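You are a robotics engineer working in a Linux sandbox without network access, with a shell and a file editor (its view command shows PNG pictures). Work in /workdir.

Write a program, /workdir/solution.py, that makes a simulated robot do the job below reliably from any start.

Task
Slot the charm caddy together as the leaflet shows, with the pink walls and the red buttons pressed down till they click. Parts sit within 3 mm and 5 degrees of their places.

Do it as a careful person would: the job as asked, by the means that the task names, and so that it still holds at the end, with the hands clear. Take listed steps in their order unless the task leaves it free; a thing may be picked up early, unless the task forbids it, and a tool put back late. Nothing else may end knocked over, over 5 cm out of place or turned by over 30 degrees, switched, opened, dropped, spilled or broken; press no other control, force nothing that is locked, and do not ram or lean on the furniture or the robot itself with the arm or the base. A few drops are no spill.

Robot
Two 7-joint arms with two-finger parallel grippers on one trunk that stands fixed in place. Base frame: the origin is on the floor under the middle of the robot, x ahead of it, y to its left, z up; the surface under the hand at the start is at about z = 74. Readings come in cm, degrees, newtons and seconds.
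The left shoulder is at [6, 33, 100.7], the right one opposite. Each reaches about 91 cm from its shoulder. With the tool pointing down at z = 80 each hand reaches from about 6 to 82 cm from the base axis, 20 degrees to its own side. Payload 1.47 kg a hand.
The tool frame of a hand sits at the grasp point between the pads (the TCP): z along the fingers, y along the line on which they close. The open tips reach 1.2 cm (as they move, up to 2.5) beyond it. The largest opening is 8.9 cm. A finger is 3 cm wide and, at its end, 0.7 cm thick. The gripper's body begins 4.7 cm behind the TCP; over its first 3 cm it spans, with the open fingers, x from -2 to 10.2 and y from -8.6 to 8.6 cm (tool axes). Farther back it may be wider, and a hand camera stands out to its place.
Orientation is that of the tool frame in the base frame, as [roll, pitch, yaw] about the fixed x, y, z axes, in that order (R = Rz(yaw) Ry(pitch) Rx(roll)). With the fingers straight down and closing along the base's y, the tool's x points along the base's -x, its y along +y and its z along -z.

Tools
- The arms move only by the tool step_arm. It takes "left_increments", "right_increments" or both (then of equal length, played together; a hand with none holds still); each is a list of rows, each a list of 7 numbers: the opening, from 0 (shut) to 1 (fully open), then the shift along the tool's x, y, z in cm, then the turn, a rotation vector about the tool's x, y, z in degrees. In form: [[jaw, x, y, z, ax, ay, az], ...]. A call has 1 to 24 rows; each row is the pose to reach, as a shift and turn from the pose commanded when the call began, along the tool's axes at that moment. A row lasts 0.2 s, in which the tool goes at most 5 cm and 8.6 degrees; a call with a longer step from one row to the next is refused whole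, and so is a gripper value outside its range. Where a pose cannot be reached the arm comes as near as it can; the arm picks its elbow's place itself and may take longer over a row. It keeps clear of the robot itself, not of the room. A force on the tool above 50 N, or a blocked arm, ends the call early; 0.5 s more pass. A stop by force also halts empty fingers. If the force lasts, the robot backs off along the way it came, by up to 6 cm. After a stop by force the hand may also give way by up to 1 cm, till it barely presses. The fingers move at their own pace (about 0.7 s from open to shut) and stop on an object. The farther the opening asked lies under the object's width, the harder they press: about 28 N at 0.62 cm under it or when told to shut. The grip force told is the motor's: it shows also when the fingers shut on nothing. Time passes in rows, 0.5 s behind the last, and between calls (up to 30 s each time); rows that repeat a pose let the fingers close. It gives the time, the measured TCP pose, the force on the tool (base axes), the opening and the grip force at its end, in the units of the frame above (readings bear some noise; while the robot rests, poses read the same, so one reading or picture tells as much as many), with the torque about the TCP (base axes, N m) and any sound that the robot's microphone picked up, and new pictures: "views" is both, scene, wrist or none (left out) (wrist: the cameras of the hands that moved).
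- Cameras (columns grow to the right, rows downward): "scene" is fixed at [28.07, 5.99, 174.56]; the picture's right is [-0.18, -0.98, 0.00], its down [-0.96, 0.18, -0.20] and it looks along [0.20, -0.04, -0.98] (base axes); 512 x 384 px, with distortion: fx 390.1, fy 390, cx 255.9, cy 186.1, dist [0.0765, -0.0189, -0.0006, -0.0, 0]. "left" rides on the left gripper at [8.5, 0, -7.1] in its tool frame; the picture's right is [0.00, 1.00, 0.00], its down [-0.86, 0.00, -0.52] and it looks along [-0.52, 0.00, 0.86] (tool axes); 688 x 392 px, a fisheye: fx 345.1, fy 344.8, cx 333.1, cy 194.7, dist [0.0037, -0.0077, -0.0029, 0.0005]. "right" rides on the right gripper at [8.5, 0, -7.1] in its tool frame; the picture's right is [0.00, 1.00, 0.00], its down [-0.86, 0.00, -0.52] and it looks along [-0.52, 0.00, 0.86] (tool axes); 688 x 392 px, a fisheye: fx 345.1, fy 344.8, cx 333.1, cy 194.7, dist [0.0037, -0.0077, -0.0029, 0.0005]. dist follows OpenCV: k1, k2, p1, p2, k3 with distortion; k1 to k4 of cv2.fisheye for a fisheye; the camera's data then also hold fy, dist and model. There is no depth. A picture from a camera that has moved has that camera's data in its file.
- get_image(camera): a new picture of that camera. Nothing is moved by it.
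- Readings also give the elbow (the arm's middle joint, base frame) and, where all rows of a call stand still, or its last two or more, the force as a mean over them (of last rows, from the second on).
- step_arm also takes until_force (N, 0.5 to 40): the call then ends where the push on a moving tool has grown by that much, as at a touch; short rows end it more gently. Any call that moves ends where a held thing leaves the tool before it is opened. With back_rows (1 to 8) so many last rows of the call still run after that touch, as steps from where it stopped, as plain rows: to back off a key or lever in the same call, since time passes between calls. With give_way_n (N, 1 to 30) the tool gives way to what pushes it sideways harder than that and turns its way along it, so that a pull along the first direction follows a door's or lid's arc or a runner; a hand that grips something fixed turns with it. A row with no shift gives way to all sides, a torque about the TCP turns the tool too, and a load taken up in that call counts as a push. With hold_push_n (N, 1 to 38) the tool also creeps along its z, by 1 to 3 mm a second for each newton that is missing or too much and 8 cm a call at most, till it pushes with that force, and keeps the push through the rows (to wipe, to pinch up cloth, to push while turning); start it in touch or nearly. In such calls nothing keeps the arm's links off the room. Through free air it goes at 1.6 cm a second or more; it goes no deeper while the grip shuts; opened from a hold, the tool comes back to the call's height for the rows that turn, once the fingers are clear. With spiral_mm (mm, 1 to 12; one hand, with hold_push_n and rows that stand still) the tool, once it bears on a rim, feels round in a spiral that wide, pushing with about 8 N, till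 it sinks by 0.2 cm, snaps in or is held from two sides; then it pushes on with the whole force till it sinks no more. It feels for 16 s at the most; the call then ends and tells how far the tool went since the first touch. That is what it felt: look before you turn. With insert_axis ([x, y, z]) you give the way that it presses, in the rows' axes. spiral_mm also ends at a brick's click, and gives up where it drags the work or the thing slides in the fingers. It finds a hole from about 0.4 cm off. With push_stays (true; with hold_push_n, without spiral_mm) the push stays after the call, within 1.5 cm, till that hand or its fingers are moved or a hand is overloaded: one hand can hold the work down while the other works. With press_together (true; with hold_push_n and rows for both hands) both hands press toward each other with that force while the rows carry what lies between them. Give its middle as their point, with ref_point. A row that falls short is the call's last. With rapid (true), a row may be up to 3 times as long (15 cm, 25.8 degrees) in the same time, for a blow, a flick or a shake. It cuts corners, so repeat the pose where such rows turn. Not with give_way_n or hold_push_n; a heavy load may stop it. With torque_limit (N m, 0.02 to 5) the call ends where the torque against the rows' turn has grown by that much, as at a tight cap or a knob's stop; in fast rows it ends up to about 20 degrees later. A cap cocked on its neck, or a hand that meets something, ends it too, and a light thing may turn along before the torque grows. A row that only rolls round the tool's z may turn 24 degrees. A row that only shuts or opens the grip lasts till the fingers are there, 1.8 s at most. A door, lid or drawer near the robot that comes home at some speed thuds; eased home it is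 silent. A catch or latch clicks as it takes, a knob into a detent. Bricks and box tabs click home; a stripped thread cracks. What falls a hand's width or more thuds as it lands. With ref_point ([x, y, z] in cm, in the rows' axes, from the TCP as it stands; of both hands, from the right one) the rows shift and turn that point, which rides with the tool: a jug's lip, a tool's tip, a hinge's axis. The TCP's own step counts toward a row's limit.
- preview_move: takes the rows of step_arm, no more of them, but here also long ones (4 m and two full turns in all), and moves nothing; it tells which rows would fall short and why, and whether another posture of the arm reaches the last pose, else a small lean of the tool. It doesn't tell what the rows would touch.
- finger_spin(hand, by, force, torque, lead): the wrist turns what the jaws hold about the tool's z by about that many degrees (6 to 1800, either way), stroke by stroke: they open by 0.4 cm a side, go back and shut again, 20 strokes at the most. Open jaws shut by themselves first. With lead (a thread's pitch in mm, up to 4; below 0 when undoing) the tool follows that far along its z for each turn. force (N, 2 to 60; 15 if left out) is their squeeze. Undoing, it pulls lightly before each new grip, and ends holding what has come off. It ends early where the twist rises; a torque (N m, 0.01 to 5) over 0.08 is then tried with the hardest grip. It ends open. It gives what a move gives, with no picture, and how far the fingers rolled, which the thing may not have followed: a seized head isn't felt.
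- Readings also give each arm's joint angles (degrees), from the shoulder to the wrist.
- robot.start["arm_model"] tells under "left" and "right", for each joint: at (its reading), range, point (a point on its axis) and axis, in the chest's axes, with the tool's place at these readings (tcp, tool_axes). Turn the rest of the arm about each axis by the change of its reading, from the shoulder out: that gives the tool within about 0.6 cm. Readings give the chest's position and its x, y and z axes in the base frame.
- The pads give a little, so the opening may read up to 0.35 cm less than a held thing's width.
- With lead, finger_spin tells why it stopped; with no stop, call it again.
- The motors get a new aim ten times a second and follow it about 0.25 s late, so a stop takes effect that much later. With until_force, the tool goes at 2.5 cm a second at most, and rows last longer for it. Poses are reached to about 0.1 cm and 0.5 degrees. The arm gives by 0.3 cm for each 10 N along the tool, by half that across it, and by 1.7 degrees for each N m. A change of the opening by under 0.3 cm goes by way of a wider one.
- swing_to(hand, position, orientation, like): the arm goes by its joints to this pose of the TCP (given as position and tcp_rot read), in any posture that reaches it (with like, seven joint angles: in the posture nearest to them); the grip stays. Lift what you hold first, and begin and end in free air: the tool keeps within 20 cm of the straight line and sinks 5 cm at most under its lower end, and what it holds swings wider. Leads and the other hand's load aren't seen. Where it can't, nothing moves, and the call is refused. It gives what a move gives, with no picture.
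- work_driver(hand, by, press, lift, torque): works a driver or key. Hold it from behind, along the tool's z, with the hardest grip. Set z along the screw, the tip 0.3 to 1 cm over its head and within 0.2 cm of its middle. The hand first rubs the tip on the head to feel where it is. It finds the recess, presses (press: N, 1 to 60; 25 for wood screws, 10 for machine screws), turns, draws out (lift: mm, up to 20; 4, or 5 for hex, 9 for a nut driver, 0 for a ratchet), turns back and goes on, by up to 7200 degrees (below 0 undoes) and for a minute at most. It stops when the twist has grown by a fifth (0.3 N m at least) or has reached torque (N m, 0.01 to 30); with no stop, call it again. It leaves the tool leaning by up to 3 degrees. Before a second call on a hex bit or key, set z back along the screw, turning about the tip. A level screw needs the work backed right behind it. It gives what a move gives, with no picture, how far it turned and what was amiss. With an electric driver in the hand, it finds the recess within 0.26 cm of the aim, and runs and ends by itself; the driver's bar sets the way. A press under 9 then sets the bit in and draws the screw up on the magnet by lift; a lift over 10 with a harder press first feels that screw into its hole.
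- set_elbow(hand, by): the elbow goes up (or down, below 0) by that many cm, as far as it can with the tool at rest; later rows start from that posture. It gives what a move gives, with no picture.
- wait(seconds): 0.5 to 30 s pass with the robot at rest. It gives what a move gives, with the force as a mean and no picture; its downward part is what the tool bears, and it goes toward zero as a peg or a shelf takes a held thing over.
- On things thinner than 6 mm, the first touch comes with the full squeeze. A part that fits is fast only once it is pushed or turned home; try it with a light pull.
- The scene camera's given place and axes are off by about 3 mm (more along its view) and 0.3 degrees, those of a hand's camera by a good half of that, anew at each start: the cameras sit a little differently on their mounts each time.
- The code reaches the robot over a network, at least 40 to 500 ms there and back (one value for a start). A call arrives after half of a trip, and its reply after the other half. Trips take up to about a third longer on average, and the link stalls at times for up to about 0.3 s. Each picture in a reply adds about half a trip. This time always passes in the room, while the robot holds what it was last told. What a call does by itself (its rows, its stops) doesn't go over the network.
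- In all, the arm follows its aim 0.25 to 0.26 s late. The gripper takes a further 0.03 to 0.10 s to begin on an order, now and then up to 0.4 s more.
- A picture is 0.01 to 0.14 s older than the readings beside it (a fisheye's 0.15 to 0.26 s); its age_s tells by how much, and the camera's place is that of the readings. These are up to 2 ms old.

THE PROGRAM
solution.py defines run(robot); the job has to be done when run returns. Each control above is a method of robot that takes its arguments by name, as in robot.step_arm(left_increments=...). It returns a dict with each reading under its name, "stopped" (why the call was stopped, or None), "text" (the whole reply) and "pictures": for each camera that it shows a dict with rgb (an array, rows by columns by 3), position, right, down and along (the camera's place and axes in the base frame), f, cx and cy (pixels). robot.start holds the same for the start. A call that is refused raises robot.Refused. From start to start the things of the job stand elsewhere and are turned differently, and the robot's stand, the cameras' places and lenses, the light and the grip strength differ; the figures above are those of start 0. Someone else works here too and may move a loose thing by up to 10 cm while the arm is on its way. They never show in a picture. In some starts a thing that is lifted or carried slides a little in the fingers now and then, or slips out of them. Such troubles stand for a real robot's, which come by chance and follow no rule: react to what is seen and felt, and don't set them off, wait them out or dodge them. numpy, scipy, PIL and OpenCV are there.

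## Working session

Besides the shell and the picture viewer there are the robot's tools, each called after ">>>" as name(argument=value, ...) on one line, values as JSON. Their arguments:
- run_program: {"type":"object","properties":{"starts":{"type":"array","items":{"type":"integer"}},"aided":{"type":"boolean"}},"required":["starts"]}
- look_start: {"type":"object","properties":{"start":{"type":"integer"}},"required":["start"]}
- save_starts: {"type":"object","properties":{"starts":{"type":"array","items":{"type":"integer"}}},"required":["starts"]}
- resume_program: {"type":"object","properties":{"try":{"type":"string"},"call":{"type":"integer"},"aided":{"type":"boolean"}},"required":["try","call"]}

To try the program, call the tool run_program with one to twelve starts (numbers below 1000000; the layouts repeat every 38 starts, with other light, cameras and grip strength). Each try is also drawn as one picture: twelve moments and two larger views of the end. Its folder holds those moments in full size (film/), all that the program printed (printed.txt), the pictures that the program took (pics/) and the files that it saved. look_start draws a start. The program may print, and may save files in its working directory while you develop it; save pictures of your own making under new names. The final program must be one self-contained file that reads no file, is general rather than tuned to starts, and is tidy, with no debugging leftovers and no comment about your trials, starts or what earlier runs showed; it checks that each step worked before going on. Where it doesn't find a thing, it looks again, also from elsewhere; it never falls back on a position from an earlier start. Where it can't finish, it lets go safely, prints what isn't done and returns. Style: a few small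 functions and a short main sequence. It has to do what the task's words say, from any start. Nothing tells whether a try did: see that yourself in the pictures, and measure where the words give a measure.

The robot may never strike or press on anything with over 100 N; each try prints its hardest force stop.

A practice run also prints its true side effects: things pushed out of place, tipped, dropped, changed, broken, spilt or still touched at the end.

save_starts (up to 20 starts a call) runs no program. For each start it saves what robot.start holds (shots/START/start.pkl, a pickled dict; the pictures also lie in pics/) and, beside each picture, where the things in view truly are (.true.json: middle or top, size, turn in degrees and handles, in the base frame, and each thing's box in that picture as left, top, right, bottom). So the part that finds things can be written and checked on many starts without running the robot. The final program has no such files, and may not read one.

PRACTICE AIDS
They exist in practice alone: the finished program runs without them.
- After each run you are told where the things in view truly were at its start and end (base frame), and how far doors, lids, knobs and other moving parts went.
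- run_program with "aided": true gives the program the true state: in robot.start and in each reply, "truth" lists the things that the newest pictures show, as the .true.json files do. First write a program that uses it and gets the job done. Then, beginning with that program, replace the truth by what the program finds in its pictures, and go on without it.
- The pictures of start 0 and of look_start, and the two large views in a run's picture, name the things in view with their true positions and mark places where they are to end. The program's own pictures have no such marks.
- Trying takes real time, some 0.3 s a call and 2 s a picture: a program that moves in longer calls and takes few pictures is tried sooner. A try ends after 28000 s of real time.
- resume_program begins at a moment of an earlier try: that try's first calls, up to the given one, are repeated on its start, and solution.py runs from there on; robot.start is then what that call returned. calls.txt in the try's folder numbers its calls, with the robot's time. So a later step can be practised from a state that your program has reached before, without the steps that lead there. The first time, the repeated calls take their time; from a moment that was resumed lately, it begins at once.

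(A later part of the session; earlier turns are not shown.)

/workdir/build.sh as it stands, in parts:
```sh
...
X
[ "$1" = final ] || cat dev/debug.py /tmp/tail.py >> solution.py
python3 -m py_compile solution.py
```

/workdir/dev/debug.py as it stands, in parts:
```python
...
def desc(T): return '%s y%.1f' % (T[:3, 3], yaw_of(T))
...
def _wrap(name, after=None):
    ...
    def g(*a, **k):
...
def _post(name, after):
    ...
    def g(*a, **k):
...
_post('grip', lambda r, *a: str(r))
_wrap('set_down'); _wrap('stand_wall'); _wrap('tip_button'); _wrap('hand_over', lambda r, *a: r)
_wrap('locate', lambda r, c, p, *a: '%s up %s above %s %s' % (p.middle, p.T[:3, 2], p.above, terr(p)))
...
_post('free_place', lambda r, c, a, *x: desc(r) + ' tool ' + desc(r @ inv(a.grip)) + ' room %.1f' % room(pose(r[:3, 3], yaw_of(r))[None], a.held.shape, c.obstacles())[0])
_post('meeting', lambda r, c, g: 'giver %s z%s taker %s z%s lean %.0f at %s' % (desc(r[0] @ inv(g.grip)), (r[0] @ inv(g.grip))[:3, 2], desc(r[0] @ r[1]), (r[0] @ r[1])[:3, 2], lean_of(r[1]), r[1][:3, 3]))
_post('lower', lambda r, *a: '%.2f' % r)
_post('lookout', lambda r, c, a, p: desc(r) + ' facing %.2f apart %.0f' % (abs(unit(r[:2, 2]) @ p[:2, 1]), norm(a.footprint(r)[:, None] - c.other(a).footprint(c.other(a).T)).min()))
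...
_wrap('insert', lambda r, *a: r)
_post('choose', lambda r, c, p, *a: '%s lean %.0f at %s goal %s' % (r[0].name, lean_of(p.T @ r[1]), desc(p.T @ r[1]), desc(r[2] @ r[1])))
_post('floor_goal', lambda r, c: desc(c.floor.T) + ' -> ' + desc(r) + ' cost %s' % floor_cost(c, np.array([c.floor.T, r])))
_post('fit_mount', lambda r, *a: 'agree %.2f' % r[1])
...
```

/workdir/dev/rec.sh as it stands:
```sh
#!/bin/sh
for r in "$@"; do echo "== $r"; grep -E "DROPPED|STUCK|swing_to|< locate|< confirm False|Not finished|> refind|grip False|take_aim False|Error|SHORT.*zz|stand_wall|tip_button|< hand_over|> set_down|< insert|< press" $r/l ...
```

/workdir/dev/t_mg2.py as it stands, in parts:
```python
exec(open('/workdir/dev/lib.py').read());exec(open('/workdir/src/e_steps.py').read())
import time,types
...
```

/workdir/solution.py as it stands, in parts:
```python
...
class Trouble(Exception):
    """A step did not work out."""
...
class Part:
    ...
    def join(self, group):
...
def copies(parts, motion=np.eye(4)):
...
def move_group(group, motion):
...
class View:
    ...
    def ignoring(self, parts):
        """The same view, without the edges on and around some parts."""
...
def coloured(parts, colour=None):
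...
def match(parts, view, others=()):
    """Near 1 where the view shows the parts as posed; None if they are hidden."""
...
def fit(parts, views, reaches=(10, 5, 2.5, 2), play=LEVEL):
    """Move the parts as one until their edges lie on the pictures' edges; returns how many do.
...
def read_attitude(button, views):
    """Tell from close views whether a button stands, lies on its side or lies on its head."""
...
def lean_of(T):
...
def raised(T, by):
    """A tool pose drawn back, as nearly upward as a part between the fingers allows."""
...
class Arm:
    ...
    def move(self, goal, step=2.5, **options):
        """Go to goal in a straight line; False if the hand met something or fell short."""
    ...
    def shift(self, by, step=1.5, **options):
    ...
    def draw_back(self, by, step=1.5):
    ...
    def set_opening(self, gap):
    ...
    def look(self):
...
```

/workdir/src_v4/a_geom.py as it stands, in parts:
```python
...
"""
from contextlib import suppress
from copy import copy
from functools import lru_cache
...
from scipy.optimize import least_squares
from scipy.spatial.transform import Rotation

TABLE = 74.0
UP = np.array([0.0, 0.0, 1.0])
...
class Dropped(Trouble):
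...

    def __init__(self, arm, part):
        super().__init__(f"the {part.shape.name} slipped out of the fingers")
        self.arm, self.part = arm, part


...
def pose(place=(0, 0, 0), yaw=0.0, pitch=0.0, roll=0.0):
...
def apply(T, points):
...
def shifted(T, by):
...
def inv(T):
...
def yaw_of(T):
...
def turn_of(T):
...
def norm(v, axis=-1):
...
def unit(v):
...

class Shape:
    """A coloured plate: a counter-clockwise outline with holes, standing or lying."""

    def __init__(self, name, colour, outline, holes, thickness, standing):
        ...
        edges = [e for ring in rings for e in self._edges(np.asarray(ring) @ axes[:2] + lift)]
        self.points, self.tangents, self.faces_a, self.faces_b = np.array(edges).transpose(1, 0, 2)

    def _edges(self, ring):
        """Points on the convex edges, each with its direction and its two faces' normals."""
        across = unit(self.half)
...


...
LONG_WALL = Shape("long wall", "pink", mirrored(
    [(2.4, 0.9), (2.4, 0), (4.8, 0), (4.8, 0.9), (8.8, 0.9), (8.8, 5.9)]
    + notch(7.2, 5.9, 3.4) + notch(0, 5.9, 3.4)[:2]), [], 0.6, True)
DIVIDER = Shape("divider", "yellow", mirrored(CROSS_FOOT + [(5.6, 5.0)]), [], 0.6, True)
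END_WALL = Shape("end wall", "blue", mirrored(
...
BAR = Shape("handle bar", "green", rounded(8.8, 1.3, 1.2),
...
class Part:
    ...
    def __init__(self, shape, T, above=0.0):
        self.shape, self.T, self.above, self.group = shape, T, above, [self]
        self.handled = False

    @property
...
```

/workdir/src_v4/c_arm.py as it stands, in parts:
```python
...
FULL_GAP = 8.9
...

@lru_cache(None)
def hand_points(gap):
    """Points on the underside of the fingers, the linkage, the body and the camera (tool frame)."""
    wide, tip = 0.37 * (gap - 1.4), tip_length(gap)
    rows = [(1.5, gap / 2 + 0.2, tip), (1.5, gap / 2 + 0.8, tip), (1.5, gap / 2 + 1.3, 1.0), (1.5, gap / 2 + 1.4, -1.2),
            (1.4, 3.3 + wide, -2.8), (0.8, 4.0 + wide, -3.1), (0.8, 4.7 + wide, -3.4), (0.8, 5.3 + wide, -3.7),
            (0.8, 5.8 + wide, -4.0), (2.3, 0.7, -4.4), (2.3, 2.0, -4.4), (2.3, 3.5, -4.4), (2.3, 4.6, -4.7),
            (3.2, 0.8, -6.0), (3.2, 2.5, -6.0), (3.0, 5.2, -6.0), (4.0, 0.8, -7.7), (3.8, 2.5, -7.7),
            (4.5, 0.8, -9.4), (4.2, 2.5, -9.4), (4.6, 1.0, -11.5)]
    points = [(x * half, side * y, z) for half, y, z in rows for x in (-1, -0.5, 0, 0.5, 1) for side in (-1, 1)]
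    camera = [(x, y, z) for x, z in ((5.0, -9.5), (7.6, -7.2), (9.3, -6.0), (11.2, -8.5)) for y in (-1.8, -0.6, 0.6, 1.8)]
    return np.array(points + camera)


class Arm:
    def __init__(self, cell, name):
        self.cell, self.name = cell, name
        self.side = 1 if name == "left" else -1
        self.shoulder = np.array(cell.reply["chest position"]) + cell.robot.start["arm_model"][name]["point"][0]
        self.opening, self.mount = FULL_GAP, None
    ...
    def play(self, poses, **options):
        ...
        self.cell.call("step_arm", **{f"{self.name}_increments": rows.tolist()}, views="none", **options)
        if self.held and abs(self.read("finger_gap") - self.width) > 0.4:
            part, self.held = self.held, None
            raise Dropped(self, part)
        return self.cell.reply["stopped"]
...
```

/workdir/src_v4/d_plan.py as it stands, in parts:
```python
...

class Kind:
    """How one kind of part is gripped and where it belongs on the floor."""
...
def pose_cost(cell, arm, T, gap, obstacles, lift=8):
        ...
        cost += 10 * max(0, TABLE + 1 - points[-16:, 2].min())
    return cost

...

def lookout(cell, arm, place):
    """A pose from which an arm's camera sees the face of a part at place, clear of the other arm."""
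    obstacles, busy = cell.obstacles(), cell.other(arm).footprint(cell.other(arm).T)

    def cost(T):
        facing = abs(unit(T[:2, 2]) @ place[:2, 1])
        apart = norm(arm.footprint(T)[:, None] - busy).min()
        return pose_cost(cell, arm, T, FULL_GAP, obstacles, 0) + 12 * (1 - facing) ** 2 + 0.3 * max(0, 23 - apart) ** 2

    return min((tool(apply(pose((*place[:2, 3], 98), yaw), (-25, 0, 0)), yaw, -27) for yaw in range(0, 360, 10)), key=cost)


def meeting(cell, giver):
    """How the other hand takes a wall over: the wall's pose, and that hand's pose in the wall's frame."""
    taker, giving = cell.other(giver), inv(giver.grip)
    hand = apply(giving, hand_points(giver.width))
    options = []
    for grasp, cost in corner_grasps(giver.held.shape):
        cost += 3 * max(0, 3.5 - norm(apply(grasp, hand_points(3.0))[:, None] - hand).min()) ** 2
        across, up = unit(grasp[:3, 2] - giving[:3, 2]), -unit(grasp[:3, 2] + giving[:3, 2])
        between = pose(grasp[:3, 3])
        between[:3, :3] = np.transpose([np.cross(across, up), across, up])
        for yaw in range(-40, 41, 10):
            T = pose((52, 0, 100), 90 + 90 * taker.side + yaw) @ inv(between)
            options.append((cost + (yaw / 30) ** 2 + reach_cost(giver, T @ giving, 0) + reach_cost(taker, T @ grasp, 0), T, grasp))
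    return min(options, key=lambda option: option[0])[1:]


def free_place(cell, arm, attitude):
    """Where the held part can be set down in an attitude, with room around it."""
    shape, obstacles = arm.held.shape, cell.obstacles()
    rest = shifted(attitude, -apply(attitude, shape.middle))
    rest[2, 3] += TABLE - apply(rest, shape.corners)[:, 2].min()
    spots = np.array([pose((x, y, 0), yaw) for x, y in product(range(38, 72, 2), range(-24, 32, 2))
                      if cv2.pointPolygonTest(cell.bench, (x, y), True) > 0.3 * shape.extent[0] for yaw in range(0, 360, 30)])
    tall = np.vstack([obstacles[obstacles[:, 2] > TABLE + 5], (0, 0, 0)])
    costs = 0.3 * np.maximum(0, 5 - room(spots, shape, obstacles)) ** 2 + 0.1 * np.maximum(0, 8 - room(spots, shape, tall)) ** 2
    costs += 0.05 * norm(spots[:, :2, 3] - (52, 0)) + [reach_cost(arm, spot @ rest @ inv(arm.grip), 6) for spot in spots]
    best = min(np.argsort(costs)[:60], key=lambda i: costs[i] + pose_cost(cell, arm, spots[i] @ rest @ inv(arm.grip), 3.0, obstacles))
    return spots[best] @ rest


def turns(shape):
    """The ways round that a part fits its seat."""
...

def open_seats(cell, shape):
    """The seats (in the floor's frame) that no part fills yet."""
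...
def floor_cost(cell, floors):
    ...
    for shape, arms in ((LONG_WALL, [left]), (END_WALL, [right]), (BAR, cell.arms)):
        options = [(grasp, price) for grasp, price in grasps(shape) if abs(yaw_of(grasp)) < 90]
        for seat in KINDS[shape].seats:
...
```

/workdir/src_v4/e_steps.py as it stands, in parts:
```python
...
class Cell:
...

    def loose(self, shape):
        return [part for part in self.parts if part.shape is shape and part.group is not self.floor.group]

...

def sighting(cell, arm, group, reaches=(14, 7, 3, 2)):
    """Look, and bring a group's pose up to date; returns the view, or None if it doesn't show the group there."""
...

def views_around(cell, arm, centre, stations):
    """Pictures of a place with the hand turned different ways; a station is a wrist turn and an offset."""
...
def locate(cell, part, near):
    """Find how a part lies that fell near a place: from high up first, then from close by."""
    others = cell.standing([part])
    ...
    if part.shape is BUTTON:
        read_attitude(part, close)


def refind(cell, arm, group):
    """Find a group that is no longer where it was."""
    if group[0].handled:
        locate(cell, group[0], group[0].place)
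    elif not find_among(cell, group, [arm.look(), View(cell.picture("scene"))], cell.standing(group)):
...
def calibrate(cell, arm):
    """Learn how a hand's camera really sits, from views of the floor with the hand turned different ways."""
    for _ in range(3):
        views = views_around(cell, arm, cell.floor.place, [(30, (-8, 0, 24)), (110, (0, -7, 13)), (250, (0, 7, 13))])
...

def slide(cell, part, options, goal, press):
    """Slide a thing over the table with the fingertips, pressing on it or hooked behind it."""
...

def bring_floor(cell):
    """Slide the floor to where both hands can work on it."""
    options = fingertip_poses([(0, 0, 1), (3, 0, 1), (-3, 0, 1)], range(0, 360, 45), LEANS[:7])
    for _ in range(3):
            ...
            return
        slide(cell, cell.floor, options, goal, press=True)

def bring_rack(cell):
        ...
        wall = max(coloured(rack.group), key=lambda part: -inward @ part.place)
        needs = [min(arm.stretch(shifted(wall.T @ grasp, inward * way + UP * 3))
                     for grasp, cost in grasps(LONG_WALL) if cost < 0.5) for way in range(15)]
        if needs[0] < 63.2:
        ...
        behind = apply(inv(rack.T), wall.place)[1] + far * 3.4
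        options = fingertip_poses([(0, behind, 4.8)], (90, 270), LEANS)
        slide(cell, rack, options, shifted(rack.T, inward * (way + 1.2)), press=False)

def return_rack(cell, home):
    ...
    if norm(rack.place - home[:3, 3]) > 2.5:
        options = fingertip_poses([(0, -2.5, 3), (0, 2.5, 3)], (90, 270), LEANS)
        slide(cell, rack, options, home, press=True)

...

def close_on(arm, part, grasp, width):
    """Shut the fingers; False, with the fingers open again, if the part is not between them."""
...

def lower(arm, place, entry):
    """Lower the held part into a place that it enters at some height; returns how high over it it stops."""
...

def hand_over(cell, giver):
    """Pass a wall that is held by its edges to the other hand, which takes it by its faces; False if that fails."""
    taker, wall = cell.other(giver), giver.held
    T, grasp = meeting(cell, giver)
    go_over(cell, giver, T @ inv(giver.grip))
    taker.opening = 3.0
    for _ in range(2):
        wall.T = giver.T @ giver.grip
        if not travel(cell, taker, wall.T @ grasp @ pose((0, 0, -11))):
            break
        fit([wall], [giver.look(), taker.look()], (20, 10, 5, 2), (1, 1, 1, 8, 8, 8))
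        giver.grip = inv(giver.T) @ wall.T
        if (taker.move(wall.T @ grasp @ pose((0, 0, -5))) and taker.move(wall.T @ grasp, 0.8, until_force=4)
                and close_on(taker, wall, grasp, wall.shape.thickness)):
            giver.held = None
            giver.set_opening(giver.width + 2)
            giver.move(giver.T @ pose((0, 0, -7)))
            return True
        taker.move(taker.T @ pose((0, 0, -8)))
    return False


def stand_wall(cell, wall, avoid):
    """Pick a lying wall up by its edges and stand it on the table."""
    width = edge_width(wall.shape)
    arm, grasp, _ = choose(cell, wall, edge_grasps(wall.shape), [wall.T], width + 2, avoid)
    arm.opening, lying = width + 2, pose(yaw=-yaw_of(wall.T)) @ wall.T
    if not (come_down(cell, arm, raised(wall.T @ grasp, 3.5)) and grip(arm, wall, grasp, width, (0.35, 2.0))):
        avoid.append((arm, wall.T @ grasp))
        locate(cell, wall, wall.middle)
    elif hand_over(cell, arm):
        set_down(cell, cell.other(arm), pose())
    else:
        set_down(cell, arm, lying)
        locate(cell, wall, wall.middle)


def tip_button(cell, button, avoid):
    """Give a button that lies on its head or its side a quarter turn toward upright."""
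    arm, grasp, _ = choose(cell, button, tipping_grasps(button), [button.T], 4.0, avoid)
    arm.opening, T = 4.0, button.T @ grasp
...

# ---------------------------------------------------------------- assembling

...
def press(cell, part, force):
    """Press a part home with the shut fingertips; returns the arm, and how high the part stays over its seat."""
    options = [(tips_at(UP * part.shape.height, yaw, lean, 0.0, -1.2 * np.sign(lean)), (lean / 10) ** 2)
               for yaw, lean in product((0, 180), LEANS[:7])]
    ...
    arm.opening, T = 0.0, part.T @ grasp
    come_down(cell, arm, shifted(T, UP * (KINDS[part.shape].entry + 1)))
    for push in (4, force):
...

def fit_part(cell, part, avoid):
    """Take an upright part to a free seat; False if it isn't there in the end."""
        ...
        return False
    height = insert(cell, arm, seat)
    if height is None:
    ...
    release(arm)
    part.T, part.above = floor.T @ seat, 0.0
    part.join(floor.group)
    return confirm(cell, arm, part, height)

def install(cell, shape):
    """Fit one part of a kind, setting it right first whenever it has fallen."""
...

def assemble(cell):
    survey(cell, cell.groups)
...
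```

View /workdir/v/a.png

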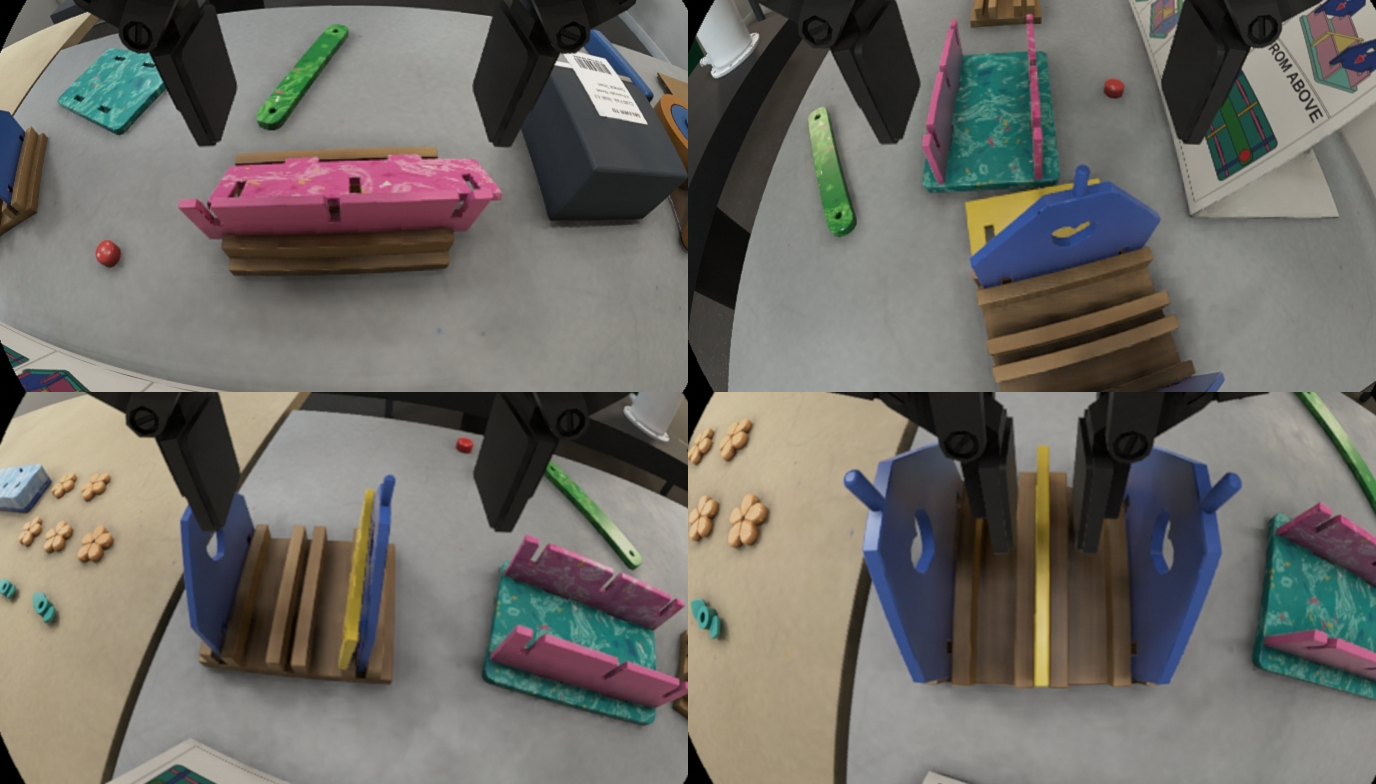

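```bash
cd /workdir && python3 - <<'E'
def load(n):
    global s,p
    p='/workdir/src/'+n;s=open(p).read()
def save(): open(p,'w').write(s)
def rep(a,b,n=1):
    global s
    assert s.count(a)>=1,a
    s=s.replace(a,b) if n==0 else s.replace(a,b,n)
def between(a,b,new):
    global s
    i=s.index(a);j=s.index(b,i) if b else len(s)
    s=s[:i]+new+s[j:]

load('a_geom.py')
rep("from contextlib import suppress\n","from collections import namedtuple\nfrom contextlib import suppress\n")
rep('''.transpose(1, 0, 2)
''','''.transpose(1, 0, 2)
        face = np.array([spot for spot in product(np.arange(-9, 13, 0.2), repeat=2) if depth_in(outline, spot) > 0])
        self.skin = np.vstack([self.points] + [face @ axes[:2] + lift + sign * self.half for sign in (1, -1)])
''')
rep('''class Shape:''','''def depth_in(ring, spot):
    """How far a spot lies inside a polygon."""
    return cv2.pointPolygonTest(np.float32(ring), (float(spot[0]), float(spot[1])), True)


class Shape:''')
rep("        self.handled = False\n","        self.handled, self.doubtful = False, False\n")
rep('''    def __init__(self, arm, part):
        super().__init__(f"the {part.shape.name} slipped out of the fingers")
        self.arm, self.part = arm, part
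''','''    def __init__(self, arm, part):
        super().__init__(f"the {part.shape.name} slipped out of the fingers")
        self.arm = arm
''')
save()

load('c_arm.py')
between('@lru_cache(None)','class Arm:','''@lru_cache(None)
def hand_points(gap, shut_to=FULL_GAP):
    """Points on the underside of the fingers as they shut, the linkage, the body and the camera (tool frame)."""
    wide, tip, shut_to = 0.37 * (gap - 1.4), tip_length(gap), min(gap, shut_to)
    # Each strip lists rows of (half width in x, y, z).
    strips = [[(1.5, shut_to / 2 + 0.2, tip_length(shut_to)), (1.5, gap / 2 + 0.75, tip), (1.5, gap / 2 + 1.3, 1.0),
               (1.5, gap / 2 + 1.4, -1.2), (1.4, 3.3 + wide, -2.8), (0.8, 4.0 + wide, -3.1), (0.8, 5.8 + wide, -4.0)],
              [(2.3, 0.3, -4.4), (2.3, 3.5, -4.4), (2.3, 4.6, -4.7), (3.0, 5.2, -6.0), (3.2, 0.3, -6.0)],
              [(4.0, 0.3, -7.7), (3.8, 2.5, -7.7), (4.2, 2.5, -9.4), (4.5, 0.3, -9.4), (4.6, 1.0, -11.5)]]
    rows = [row for strip in strips for a, b in zip(strip, strip[1:])
            for row in np.linspace(a, b, int(norm(np.subtract(b, a)[1:]) / 0.55) + 2)]
    points = [(x, side * y, z) for half, y, z in rows for side in (-1, 1)
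              for x in np.linspace(-half, half, int(half / 0.35) + 2)]
    camera = [(x, y, z) for x, z in ((5.0, -9.5), (7.6, -7.2), (8.5, -6.6), (9.3, -6.0), (10.3, -7.2), (11.2, -8.5))
              for y in np.linspace(-1.8, 1.8, 6)]
    return np.unique(points + camera, axis=0)


''')
rep('''        if self.held and abs(self.read("finger_gap") - self.width) > 0.4:
            part, self.held = self.held, None
''','''        if self.held and self.read("finger_gap") < self.width - 0.4:
            part, self.held = self.held, None
            part.T = self.T @ self.grip
''')
save()

load('d_plan.py')
between('class Kind:','def lookout','''Kind = namedtuple("Kind", "seats entry width clicks")
KINDS = {
    LONG_WALL: Kind([pose((0, y, 0.1)) for y in (-4, 4)], 0.9, 0.6, True),
    DIVIDER: Kind([pose((0, 0, 1), 90)], 5.0, 0.6, False),
    END_WALL: Kind([pose((x, 0, 1), 90) for x in (-7.2, 7.2)], 5.0, 0.6, False),
    BAR: Kind([pose((0, 0, 11.4))], 1.8, 2.6, False),
    BUTTON: Kind([pose((x, 0, 12.4)) for x in (-7.2, 7.2)], 0.8, 2.1, True),
}
# For each wall: how high the fingertips are in a full and in a shallow grip, and how far along it they may be.
WALL_GRIPS = {LONG_WALL: (2.9, 4.8, (0, 3.5, 6.5)), DIVIDER: (3.3, 4.0, (0, 0.5, 2, 3.5)), END_WALL: (7.5, 9.0, (0,))}
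LEANS = (0, -10, 10, -20, 20, -27, 27, -34, 34, -41, 41)
HOPELESS = 32

# T is the tool's pose in the part's frame; the fingers shut from opening to width, and may go deeper than T.
Grasp = namedtuple("Grasp", "cost T opening width deeper", defaults=[0.0])
Plan = namedtuple("Plan", "cost arm grasp goal")


def sine(degrees):
    return abs(np.sin(np.radians(degrees)))


def tips_at(point, yaw, lean, gap, sideways=0.0):
    """The tool pose whose fingertips' edge passes through a point."""
    T = tool(point, yaw, lean)
    return shifted(T, -T[:3, :3] @ [sideways, 0, tip_length(gap)])


@lru_cache(None)
def grasps(shape):
    """The ways to grip a part so that it can go straight to its seat."""
    width, found = KINDS[shape].width, []
    for yaw, lean in product(range(0, 360, 20 if shape is BUTTON else 180), LEANS):
        cost = (lean / 30) ** 2 + 0.3 * (lean < -10)
        if shape.standing:
            full, shallow, offsets = WALL_GRIPS[shape]
            for along, (height, opening, extra) in product(
                    {*offsets, *np.negative(offsets)}, ((full, 2.6, 0), (full, 2.0, 0.5), (shallow, 1.5, 6))):
                T = tips_at((along, 0, height), yaw, lean, width)
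                found.append(Grasp(cost + extra + 0.5 * abs(along - 1.5 * T[0, 2]), T, opening, width))
        elif abs(lean) <= 27:
            sideways = -0.6 * np.sign(lean)
            for along, (room_left, extra) in product((0, -2, 2, -3.5, 3.5) if shape is BAR else (0,), ((1.8, 0), (0.9, 4))):
                T = tips_at((along, 0, 0.15 + 0.7 * sine(lean)), yaw, lean, width, sideways)
                found.append(Grasp(4 * cost + extra + 0.3 * abs(sideways) + 0.15 * along ** 2, T, width + room_left, width))
    return found


def edge_grasps(wall):
    """The ways to pinch a lying wall from above, across two opposite edges or its peg."""
    shape = wall.shape
    if shape is END_WALL:
        spans = [((-0.3, 0, 12.15), (0.3, 0, 12.15))]
    else:
        offsets = (0, 6.6, -6.6, 8.3, -8.3) if shape is LONG_WALL else (0, 3.2, -3.2, 5.2, -5.2)
        spans = [((x, 0, shape.height - 5), (x, 0, shape.height)) for x in offsets]
    for span, turn, lean, (room_left, extra) in product(spans, (90, 270), LEANS[:9], ((2.0, 0), (0.9, 4))):
        a, b = apply(wall.T, span)
        if abs(wall.T[2, 1]) > 0.6 and (shape is not END_WALL or abs(lean) <= 10):
            width = round(norm((b - a)[:2]) + shape.thickness * abs(unit(b - a)[2]), 1)
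            point = np.append((a + b)[:2] / 2, min(a[2], b[2]) - 0.2 + 1.3 * sine(lean))
            T = tips_at(point, np.degrees(np.arctan2(*(b - a)[1::-1])) + turn, lean, width)
            x = abs(span[0][0])
            cost = 8 + extra + (lean / 15) ** 2 + (x == 0) + 4 * (x > shape.extent[0] - 1)
            yield Grasp(cost, inv(wall.T) @ T, width + room_left, width, 0.7)


def corner_grasps(shape):
    """The ways to take a wall from the other hand."""
    for side, yaw, lean in product((-1, 0, 1), (0, 180), (0, -20, 20, -45, 45)):
        T = tips_at((side * (shape.extent[0] - 2), 0, 3.3), yaw, lean, shape.thickness)
        palm = apply(T, [(x, 0, -3.5) for x in range(-3, 4)])
        if T[0, 2] * side <= 0 and all(depth_in(shape.rings[0][:, ::2], point[::2]) < -0.5 for point in palm):
            yield Grasp(abs(side) + (lean / 30) ** 2 + (lean < 0), T, 3.0, shape.thickness)


def tipping_grasps(button):
    """Leaning grips of a tipped button; leaning the other way brings it nearer to upright."""
    axis = button.T[:3, 2]
    on_side = abs(axis[2]) < 0.5
    point = button.middle - UP * (0.5 if on_side else 0.15)
    heading = np.degrees(np.arctan2(axis[1], axis[0]))
    for yaw, lean in [(heading, 35), (heading + 180, -35)] if on_side else product(range(0, 360, 20), (35, -35)):
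        yield Grasp(0, inv(button.T) @ tips_at(point, yaw, lean, 2.1, -0.6 * np.sign(lean)), 4.0, 2.1)


def touches(part, points, yaws, leans, gap):
    """The ways to set the fingertips on one of some points (base frame) of a part."""
    for point, yaw, lean in product(points, yaws, leans):
        T = tips_at(point + UP * 1.3 * sine(lean), yaw_of(part.T) + yaw, lean, gap)
        yield Grasp((lean / 30) ** 2 + 0.1 * norm((point - part.middle)[:2]), inv(part.T) @ T, gap, gap)


class Relief:
    """Maps of how high some parts rise over each square millimetre, and within growing margins around it."""
    GROWTH = (1, 2, 2, 2, 3, 4, 5, 6)

    def __init__(self, parts):
        points = np.vstack([apply(part.T, part.shape.skin) for part in parts])
        self.origin = points[:, :2].min(0) - 3
        cells = ((points[:, :2] - self.origin) * 10).astype(int)
        self.last = cells.max(0) + 30
        maps = [np.zeros(self.last + 1, np.float32)]
        np.maximum.at(maps[0], tuple(cells.T), points[:, 2])
        for radius in self.GROWTH:
            maps.append(cv2.dilate(maps[-1], cv2.getStructuringElement(cv2.MORPH_ELLIPSE, (2 * radius + 1,) * 2)))
        self.maps = np.dstack(maps[1:])

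    def heights(self, points):
        return self.maps[tuple(np.clip((points[:, :2] - self.origin) * 10, 0, self.last).astype(int).T)]

    def clearance(self, points):
        """How far the points keep from the parts; below 0 if they would come to rest on one well short."""
        over = 2 * (np.min(points[:, 2:] - self.heights(points), 0) + 0.3)
        return max(over[0], -1) if over[0] < 0 else np.hypot(np.cumsum(self.GROWTH) / 10 - 0.1, np.maximum(over, 0)).min()


def reach_cost(arm, T, lift):
    """0 for a comfortable pose, over 20 for one out of reach."""
    turn, tilt = arm.wrist_turn(T), np.degrees(np.arccos(np.clip(-T[2, 2], -1, 1)))
    return (5 * max(0, arm.stretch(T) - 62) ** 2 + 0.3 * max(0, arm.stretch(shifted(T, UP * lift)) - 63) ** 2
            + (max(0, 25 + 25 * abs(T[2, 1]) - min(turn, 360 - turn)) / 5) ** 2
            + min(8, (max(0, 10 - arm.wrist_bend(T)) / 8) ** 2) + (max(0, tilt - 46) / 4) ** 2)


def pose_cost(cell, arm, T, hand, relief, lift=8):
    """The cost of reaching a pose and of coming near the parts, the table and what stands behind the kit."""
    cost = reach_cost(arm, T, lift)
    if cost < 200:
        points = apply(T, hand)
        free = relief.clearance(points)
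        behind = np.min(cell.back + 0.55 * (points[:, 2] - TABLE) - points[:, 0])
        cost += 40 * max(0, 0.9 - free) ** 2 + 0.3 * max(0, 2.5 - free) + min(6.0, 0.5 * max(0, 1 - behind) ** 2)
        cost += 40 * max(0, TABLE - 0.3 - np.min(points[:, 2] - 1.3 * (hand[:, 2] < -2)))
    return cost


def choose(cell, part, options, goals, without=()):
    """The best plan for taking a part to one of some goals, were some others not there."""
    relief = Relief(cell.standing([*without, part] if part.shape.colour else part.group))
    best = Plan(np.inf, None, None, None)
    for grasp, arm in product(sorted(options, key=lambda grasp: grasp.cost), cell.arms):
        T = part.T @ grasp.T
        cost = grasp.cost + 0.02 * max(0, 5 - arm.side * T[1, 3])
        if cost < best.cost:
            cost += sum(12 for other, failed in part.failures if other is arm and norm(turn_of(inv(failed) @ T)) < 25)
            cost += pose_cost(cell, arm, T, hand_points(grasp.opening, grasp.width), relief, 13 if part.shape is DIVIDER else 8)
        for goal in goals:
            if cost < best.cost:
                total = cost + 0.002 * abs(arm.wrist_turn(goal @ grasp.T) - arm.wrist_turn(T))
                if goal is not part.T:
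                    total += pose_cost(cell, arm, goal @ grasp.T, hand_points(max(grasp.opening, 2.4)), relief)
                best = Plan(total, arm, grasp, goal) if total < best.cost else best
    return best


def plan_pick(cell, part, without=()):
    """The best way to take a part: to its seat, or, with no goal, to set it right first."""
    shape, floor = part.shape, cell.floor.T
    seat = max(open_seats(cell, shape), key=lambda seat: (floor @ seat)[0, 3])
    goals = [floor @ seat @ pose(yaw=yaw) for yaw in range(0, 360, 30 if shape is BUTTON else 180)]
    direct = choose(cell, part, grasps(shape), goals, without)
    if part.upright or shape is BAR:
        return direct
    righting = choose(cell, part, (edge_grasps if shape.standing else tipping_grasps)(part), [part.T], without)
    return min(direct, righting._replace(goal=None), key=lambda plan: plan.cost)


def neighbour_in_the_way(cell, part):
    """A loose part that keeps the hands from another, and the plan for gripping it; None if there is none."""
    near = [other for other in cell.loose() if other is not part and other.upright
            and norm((other.middle - part.middle)[:2]) < 7 + max(other.shape.extent[0], part.shape.extent[0])]
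    if near and plan_pick(cell, part, near).cost < HOPELESS:
        for other in sorted(near, key=lambda other: (plan_pick(cell, part, [other]).cost, norm(other.middle - part.middle))):
            plan = choose(cell, other, grasps(other.shape), [other.T])
            if plan.cost < HOPELESS:
                return other, plan
    return None


def plan_drag(cell, part):
    """The best way to draw a part with the fingertips to where it has more room."""
    relief, body = Relief(cell.standing([part])), apply(part.T, part.shape.points)
    core, ways = body + 0.12 * (part.middle - body) + UP * 0.2, []
    for heading in range(0, 360, 15):
        for way in np.outer(range(1, 15), pose(yaw=heading)[:3, 0]):
            if relief.clearance(core + way) < 0:
                break
            if norm(way) > 2.5 and depth_in(cell.bench, part.middle + way) > min(2, depth_in(cell.bench, part.middle)):
                cramped = np.mean(relief.heights(body + way) > TABLE)
                ways.append((10 * cramped + 0.1 * norm((part.middle + way)[:2] - (54, 0)) + 0.05 * norm(way), tuple(way)))
    spots = part.middle + np.outer((0, -0.3, 0.3, -0.6, 0.6), part.shape.extent[0] * part.T[:3, 0])
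    spots[:, 2] = Relief([part]).heights(spots)[:, 2]
    options = touches(part, spots, range(0, 360, 45), LEANS, 0.0)
    return choose(cell, part, options, [shifted(part.T, way) for _, way in sorted(ways)[:3]])


''')
between('def lookout','def turns(shape)','''def lookout(cell, arm, place):
    """A pose from which an arm's camera sees the face of a part at place, clear of the other arm."""
    relief, busy = Relief(cell.standing()), cell.other(arm).footprint(cell.other(arm).T)

    def cost(T):
        facing = abs(unit(T[:2, 2]) @ place[:2, 1])
        apart = norm(arm.footprint(T)[:, None] - busy).min()
        return pose_cost(cell, arm, T, hand_points(FULL_GAP), relief, 0) + 12 * (1 - facing) ** 2 + 0.3 * max(0, 23 - apart) ** 2

    return min((tool(apply(pose((*place[:2, 3], 98), yaw), (-25, 0, 0)), yaw, -27) for yaw in range(0, 360, 10)), key=cost)


def meeting(cell, giver):
    """How the other hand takes a wall over: the wall's pose, and that hand's grasp."""
    taker, giving = cell.other(giver), inv(giver.grip)
    hand = KDTree(apply(giving, hand_points(round(giver.width, 1))))
    options = []
    for grasp in corner_grasps(giver.held.shape):
        taking = grasp.T
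        cost = grasp.cost + 3 * max(0, 3.5 - hand.query(apply(taking, hand_points(grasp.opening)))[0].min()) ** 2
        across, up = unit(taking[:3, 2] - giving[:3, 2]), -unit(taking[:3, 2] + giving[:3, 2])
        between = pose(taking[:3, 3])
        between[:3, :3] = np.transpose([np.cross(across, up), across, up])
        for yaw in range(-40, 41, 10):
            T = pose((52, 0, 100), 90 + 90 * taker.side + yaw) @ inv(between)
            options.append((cost + (yaw / 30) ** 2 + reach_cost(giver, T @ giving, 0) + reach_cost(taker, T @ taking, 0), T, grasp))
    return min(options, key=lambda option: option[0])[1:]


def free_place(cell, arm, attitude):
    """Where the held part can be set down in an attitude, with room around it."""
    shape, obstacles, relief = arm.held.shape, cell.obstacles(), Relief(cell.standing())
    rest = shifted(attitude, -apply(attitude, shape.middle))
    rest[2, 3] += TABLE - apply(rest, shape.corners)[:, 2].min()
    spots = np.array([pose((*spot, 0), yaw) for spot in product(range(38, 72, 2), range(-24, 32, 2))
                      if depth_in(cell.bench, spot) > 0.3 * shape.extent[0] for yaw in range(0, 360, 30)])
    tools, tall = spots @ rest @ inv(arm.grip), np.vstack([obstacles[obstacles[:, 2] > TABLE + 5], (0, 0, 0)])
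    costs = 0.3 * np.maximum(0, 5 - room(spots, shape, obstacles)) ** 2 + 0.1 * np.maximum(0, 8 - room(spots, shape, tall)) ** 2
    costs += 0.05 * norm(spots[:, :2, 3] - (52, 0)) + [reach_cost(arm, T, 6) for T in tools]
    hand = hand_points(round(arm.width + 2, 1))
    return spots[min(np.argsort(costs)[:200], key=lambda i: costs[i] + pose_cost(cell, arm, tools[i], hand, relief))] @ rest


''')
between('def turns(shape)','def open_seats','')
between('        options = [(grasp, price) for grasp','    return cost','''        options = [grasp for grasp in grasps(shape) if abs(yaw_of(grasp.T)) < 90 and grasp.cost < 3.5]
        for seat in KINDS[shape].seats:
            cost += np.min([grasp.cost + np.maximum(0, arm.stretch(floors @ shifted(seat, UP * 6) @ grasp.T) - 61) ** 2
                            for grasp in options for arm in arms], 0)
''')
save()
load('a_geom.py')
rep("from scipy.spatial.transform","from scipy.spatial import KDTree\nfrom scipy.spatial.transform")
rep("        self.handled, self.doubtful = False, False\n","        self.handled, self.doubtful, self.failures = False, False, []\n")
save()
E
```

```text
(no output)
```

```bash
cd /workdir && cat > /tmp/ed.py <<'E'
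def load(n):
    global s,p
    p='/workdir/'+(n if '/' in n else 'src/'+n);s=open(p).read()
def save(): open(p,'w').write(s)
def rep(a,b,n=1):
    global s
    assert s.count(a)>=1,a
    s=s.replace(a,b) if n==0 else s.replace(a,b,n)
def between(a,b,new):
    global s
    i=s.index(a);j=s.index(b,i) if b else len(s)
    s=s[:i]+new+s[j:]
E
python3 - <<'E'
exec(open('/tmp/ed.py').read())
load('e_steps.py')
rep('''    def loose(self, shape):
        return [part for part in self.parts if part.shape is shape and part.group is not self.floor.group]''',
'''    def loose(self, shape=None):
        return [part for part in coloured(self.parts) if shape in (None, part.shape) and part not in self.floor.group]''')
between('def sighting','def views_around','''def follow(cell, group, views, reaches):
    """Bring a group's pose up to date; False if the views don't show it near there."""
    trial, others = copies(group), cell.standing(group) + cell.carried()
    seen = fit(trial, views, reaches) and any((match(trial, view, others) or 0) > 0.55 for view in views)
    if seen:
        move_group(group, trial[0].T @ inv(group[0].T))
    return seen


def sighting(cell, arm, group, reaches=(14, 7, 3, 2)):
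    """Look, and follow a group; returns the view, or None if it doesn't show the group."""
    view = arm.look()
    return view if follow(cell, group, [view], reaches) else None


''')
rep('''    """Find how a part lies that fell near a place: from high up first, then from close by."""''','''    """Find how a part lies near a place, from high up first, then from close by; measure its neighbours too."""''')
rep('''        read_attitude(part, close)
''','''        read_attitude(part, close)
    for other in coloured(others):
        if other is other.group[0] and not other.doubtful and norm(other.place - part.middle) < 18:
            follow(cell, other.group, [view.ignoring([part]) for view in close], (14, 7, 3, 2))
    part.doubtful = False
''')
rep('''        locate(cell, group[0], group[0].place)''','''        locate(cell, group[0], group[0].middle)''')
between('def slide(cell','def bring_floor','''def slide(cell, part, plan, press):
    """Slide a thing over the table with the fingertips, pressing on it or hooked behind it."""
    arm, grasp = plan.arm, plan.grasp.T
    arm.opening = plan.grasp.opening
    if coloured(part.group) and not part.handled and not watch(cell, arm, part, grasp):
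        return
    come_down(cell, arm, shifted(part.T @ grasp, UP * 1.0))
    touched = not arm.shift(-UP * (1.8 if press else 1.0), 0.3, until_force=3)
    if press and touched:
        arm.shift(-UP * 0.35)
    if press == touched:
        start = arm.T
        arm.move(shifted(plan.goal @ inv(part.T) @ start, -UP * 0.35 * press), 0.6, until_force=15)
        step = arm.T @ inv(start)
        move_group(part.group, pose(step[:3, 3] * [1, 1, 0], yaw_of(step)))
    arm.shift(UP * 7)
    if coloured(part.group) and not part.handled and not sighting(cell, arm, part.group, (25, 12, 5, 2)):
        refind(cell, arm, part.group)


def plan_slide(cell, part, points, yaws, goal):
    return choose(cell, part, touches(part, apply(part.T, points), yaws, LEANS, 7.0), [goal])


''')
between('    options = fingertip_poses([(0, 0, 1)','    for _ in range(3):','')
rep('''        slide(cell, cell.floor, options, goal, press=True)''','''        plan = plan_slide(cell, cell.floor, [(0, 0, 1), (3, 0, 1), (-3, 0, 1)], range(0, 360, 45), goal)
        slide(cell, cell.floor, plan, press=True)''')
rep('''wall.T @ grasp, inward * way + UP * 3))
                     for grasp, cost in grasps(LONG_WALL) if cost < 0.5)''','''wall.T @ grasp.T, inward * way + UP * 3))
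                     for grasp in grasps(LONG_WALL) if grasp.cost < 0.75)''')
rep('''        options = fingertip_poses([(0, behind, 4.8)], (90, 270), LEANS)
        slide(cell, rack, options, shifted(rack.T, inward * (way + 1.2)), press=False)''','''        plan = plan_slide(cell, rack, [(0, behind, 4.8)], (90, 270), shifted(rack.T, inward * (way + 1.2)))
        slide(cell, rack, plan, press=False)''')
rep('''        options = fingertip_poses([(0, -2.5, 3), (0, 2.5, 3)], (90, 270), LEANS)
        slide(cell, rack, options, home, press=True)''','''        slide(cell, rack, plan_slide(cell, rack, [(0, -2.5, 3), (0, 2.5, 3)], (90, 270), home), press=True)''')
between('def close_on','def lower','''def close_on(arm, part, grasp):
    """Shut the fingers; False, with the fingers open again, if the part is not between them."""
    arm.set_opening(0.0)
    if abs(arm.read("finger_gap") - grasp.width) > 0.25 + 0.06 * grasp.width:
        arm.set_opening(grasp.opening)
        return False
    arm.held, arm.grip, arm.width = part, inv(grasp.T), arm.read("finger_gap")
    arm.grip[[0, 2], 3] = apply(inv(arm.T), part.place)[[0, 2]]
    part.join([])
    part.handled, part.doubtful, part.failures = True, True, []
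    return True


def grip(arm, part, grasp):
    """Lower the fingers round a part, shut them and lift it a little; False if that fails."""
    T = part.T @ grasp.T
    if not (arm.move(raised(T, 1), 0.6, until_force=4) and arm.move(raised(T, -grasp.deeper), 0.25, until_force=3)):
        arm.draw_back(0.1 + tip_length(grasp.width) - tip_length(grasp.opening))
    held = arm.T[2, 3] < T[2, 3] + 0.35 and close_on(arm, part, grasp)
    arm.draw_back(3, 0.8)
    return held


def pick(cell, part, plan):
    """Pick a part up as planned; False if that fails."""
    arm, planned = plan.arm, part.T @ plan.grasp.T
    arm.opening = plan.grasp.opening
    ready = come_down(cell, arm, raised(planned, 3.5)) if part.handled else take_aim(cell, arm, part, plan.grasp.T)
    if not (ready and grip(arm, part, plan.grasp)):
        part.failures.append((arm, planned))
        part.doubtful = part.handled
    return arm.held is part


''')
between('def hand_over','# ---------------------------------------------------------------- assembling','''def hand_over(cell, giver):
    """Pass a wall that is held by its edges to the other hand, which takes it by its faces; False if that fails."""
    taker, wall = cell.other(giver), giver.held
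    T, grasp = meeting(cell, giver)
    go_over(cell, giver, T @ inv(giver.grip))
    taker.opening = grasp.opening
    for _ in range(2):
        wall.T = giver.T @ giver.grip
        if not travel(cell, taker, wall.T @ grasp.T @ pose((0, 0, -11))):
            break
        fit([wall], [giver.look(), taker.look()], (20, 10, 5, 2), (1, 1, 1, 8, 8, 8))
        giver.grip, T = inv(giver.T) @ wall.T, wall.T @ grasp.T
        if taker.move(T @ pose((0, 0, -5))) and taker.move(T, 0.8, until_force=4) and close_on(taker, wall, grasp):
            giver.held = None
            giver.set_opening(giver.width + 2)
            giver.move(giver.T @ pose((0, 0, -7)))
            return True
        taker.move(taker.T @ pose((0, 0, -8)))
    return False


def set_right(cell, arm):
    """Stand a lying wall that a hand has picked up, or give a tipped button a quarter turn toward upright."""
    part = arm.held
    square = abs(arm.grip[1, 1]) < 0.25
    if part.shape is BUTTON:
        set_down(cell, arm, tool((0, 0, 0), 0, -lean_of(arm.T)) @ arm.grip)
    elif square and hand_over(cell, arm):
        set_down(cell, cell.other(arm), pose())
    else:
        set_down(cell, arm, pose(yaw=-yaw_of(part.T)) @ tool((0, 0, 0), 0, 0) @ arm.grip)


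def make_room(cell, part):
    """Set aside what keeps the hands from a part, or draw the part out; False if neither can be done."""
    in_the_way = neighbour_in_the_way(cell, part)
    if in_the_way:
        if pick(cell, *in_the_way):
            set_down(cell, in_the_way[1].arm, pose())
    else:
        plan = plan_drag(cell, part)
        if plan.cost > HOPELESS:
            return False
        part.handled = True
        slide(cell, part, plan, press=True)
    part.doubtful, part.failures = part.handled, []
    return True


''')
between('    options = [(tips_at(UP * part.shape.height','    come_down(cell, arm, shifted(T, UP * (KINDS','''    top = apply(part.T, UP * part.shape.height)
    _, arm, grasp, _ = choose(cell, part, touches(part, [top], (0, 180), LEANS[:5], 0.0), [part.T])
    arm.opening, T = 0.0, part.T @ grasp.T
''')
between('def fit_part','    height = insert(','''def fit_part(cell, arm, seat):
    """Take the held part to its seat (in the floor's frame); False if it isn't there in the end."""
    part, floor = arm.held, cell.floor
''')
rep("    part.T, part.above = floor.T @ seat, 0.0\n","    part.T, part.above, part.doubtful = floor.T @ seat, 0.0, False\n")
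between('def install','def assemble','''def attempt(cell, shape):
    """Take one step toward fitting a part of some kind; True once it is in its seat."""
    for part in cell.loose():
        if part.doubtful:
            locate(cell, part, part.middle)
    part = min(cell.loose(shape), key=lambda part: (not part.handled, part.upright, norm(part.place - cell.floor.place)))
    plan = plan_pick(cell, part)
    if plan.cost > HOPELESS and len(part.group) == 1 and make_room(cell, part):
        return False
    seat = None if plan.goal is None else inv(cell.floor.T) @ plan.goal
    if not pick(cell, part, plan):
        return False
    return set_right(cell, plan.arm) if seat is None else fit_part(cell, plan.arm, seat)


def install(cell, shape):
    for _ in range(14):
        try:
            if attempt(cell, shape):
                return
        except Dropped as drop:
            release(drop.arm)
    raise Trouble(f"the {shape.name} could not be fitted")


''')
save()
load('dev/debug.py')
rep("_wrap('stand_wall'); _wrap('tip_button');","_wrap('set_right'); _wrap('make_room', lambda r, *a: r);")
between("_post('meeting'","_post('lower'","_post('meeting', lambda r, c, g: 'giver %s taker %s lean %.0f' % (desc(r[0] @ inv(g.grip)), desc(r[0] @ r[1].T), lean_of(r[1].T)))\n")
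between("_post('choose'","_post('floor_goal'","""_post('choose', lambda r, c, p, *a: 'none' if r.arm is None else '%s %s cost %.1f lean %.0f open %.1f at %s in part %s goal %s' % (p.shape.name, r.arm.name, r.cost, lean_of(p.T @ r.grasp.T), r.grasp.opening, desc(p.T @ r.grasp.T), r.grasp.T[:3, 3], desc(r.goal @ r.grasp.T)))
""")
save()
E
sed -i 's/stand_wall|tip_button/> set_right|make_room|> slide/' dev/rec.sh; ./build.sh; sed -n '/^def set_right/,/^def make_room/p' src/e_steps.py >/dev/null; python3 -m pyflakes solution.py 2>/dev/null | head
```

```text
(no output)
```

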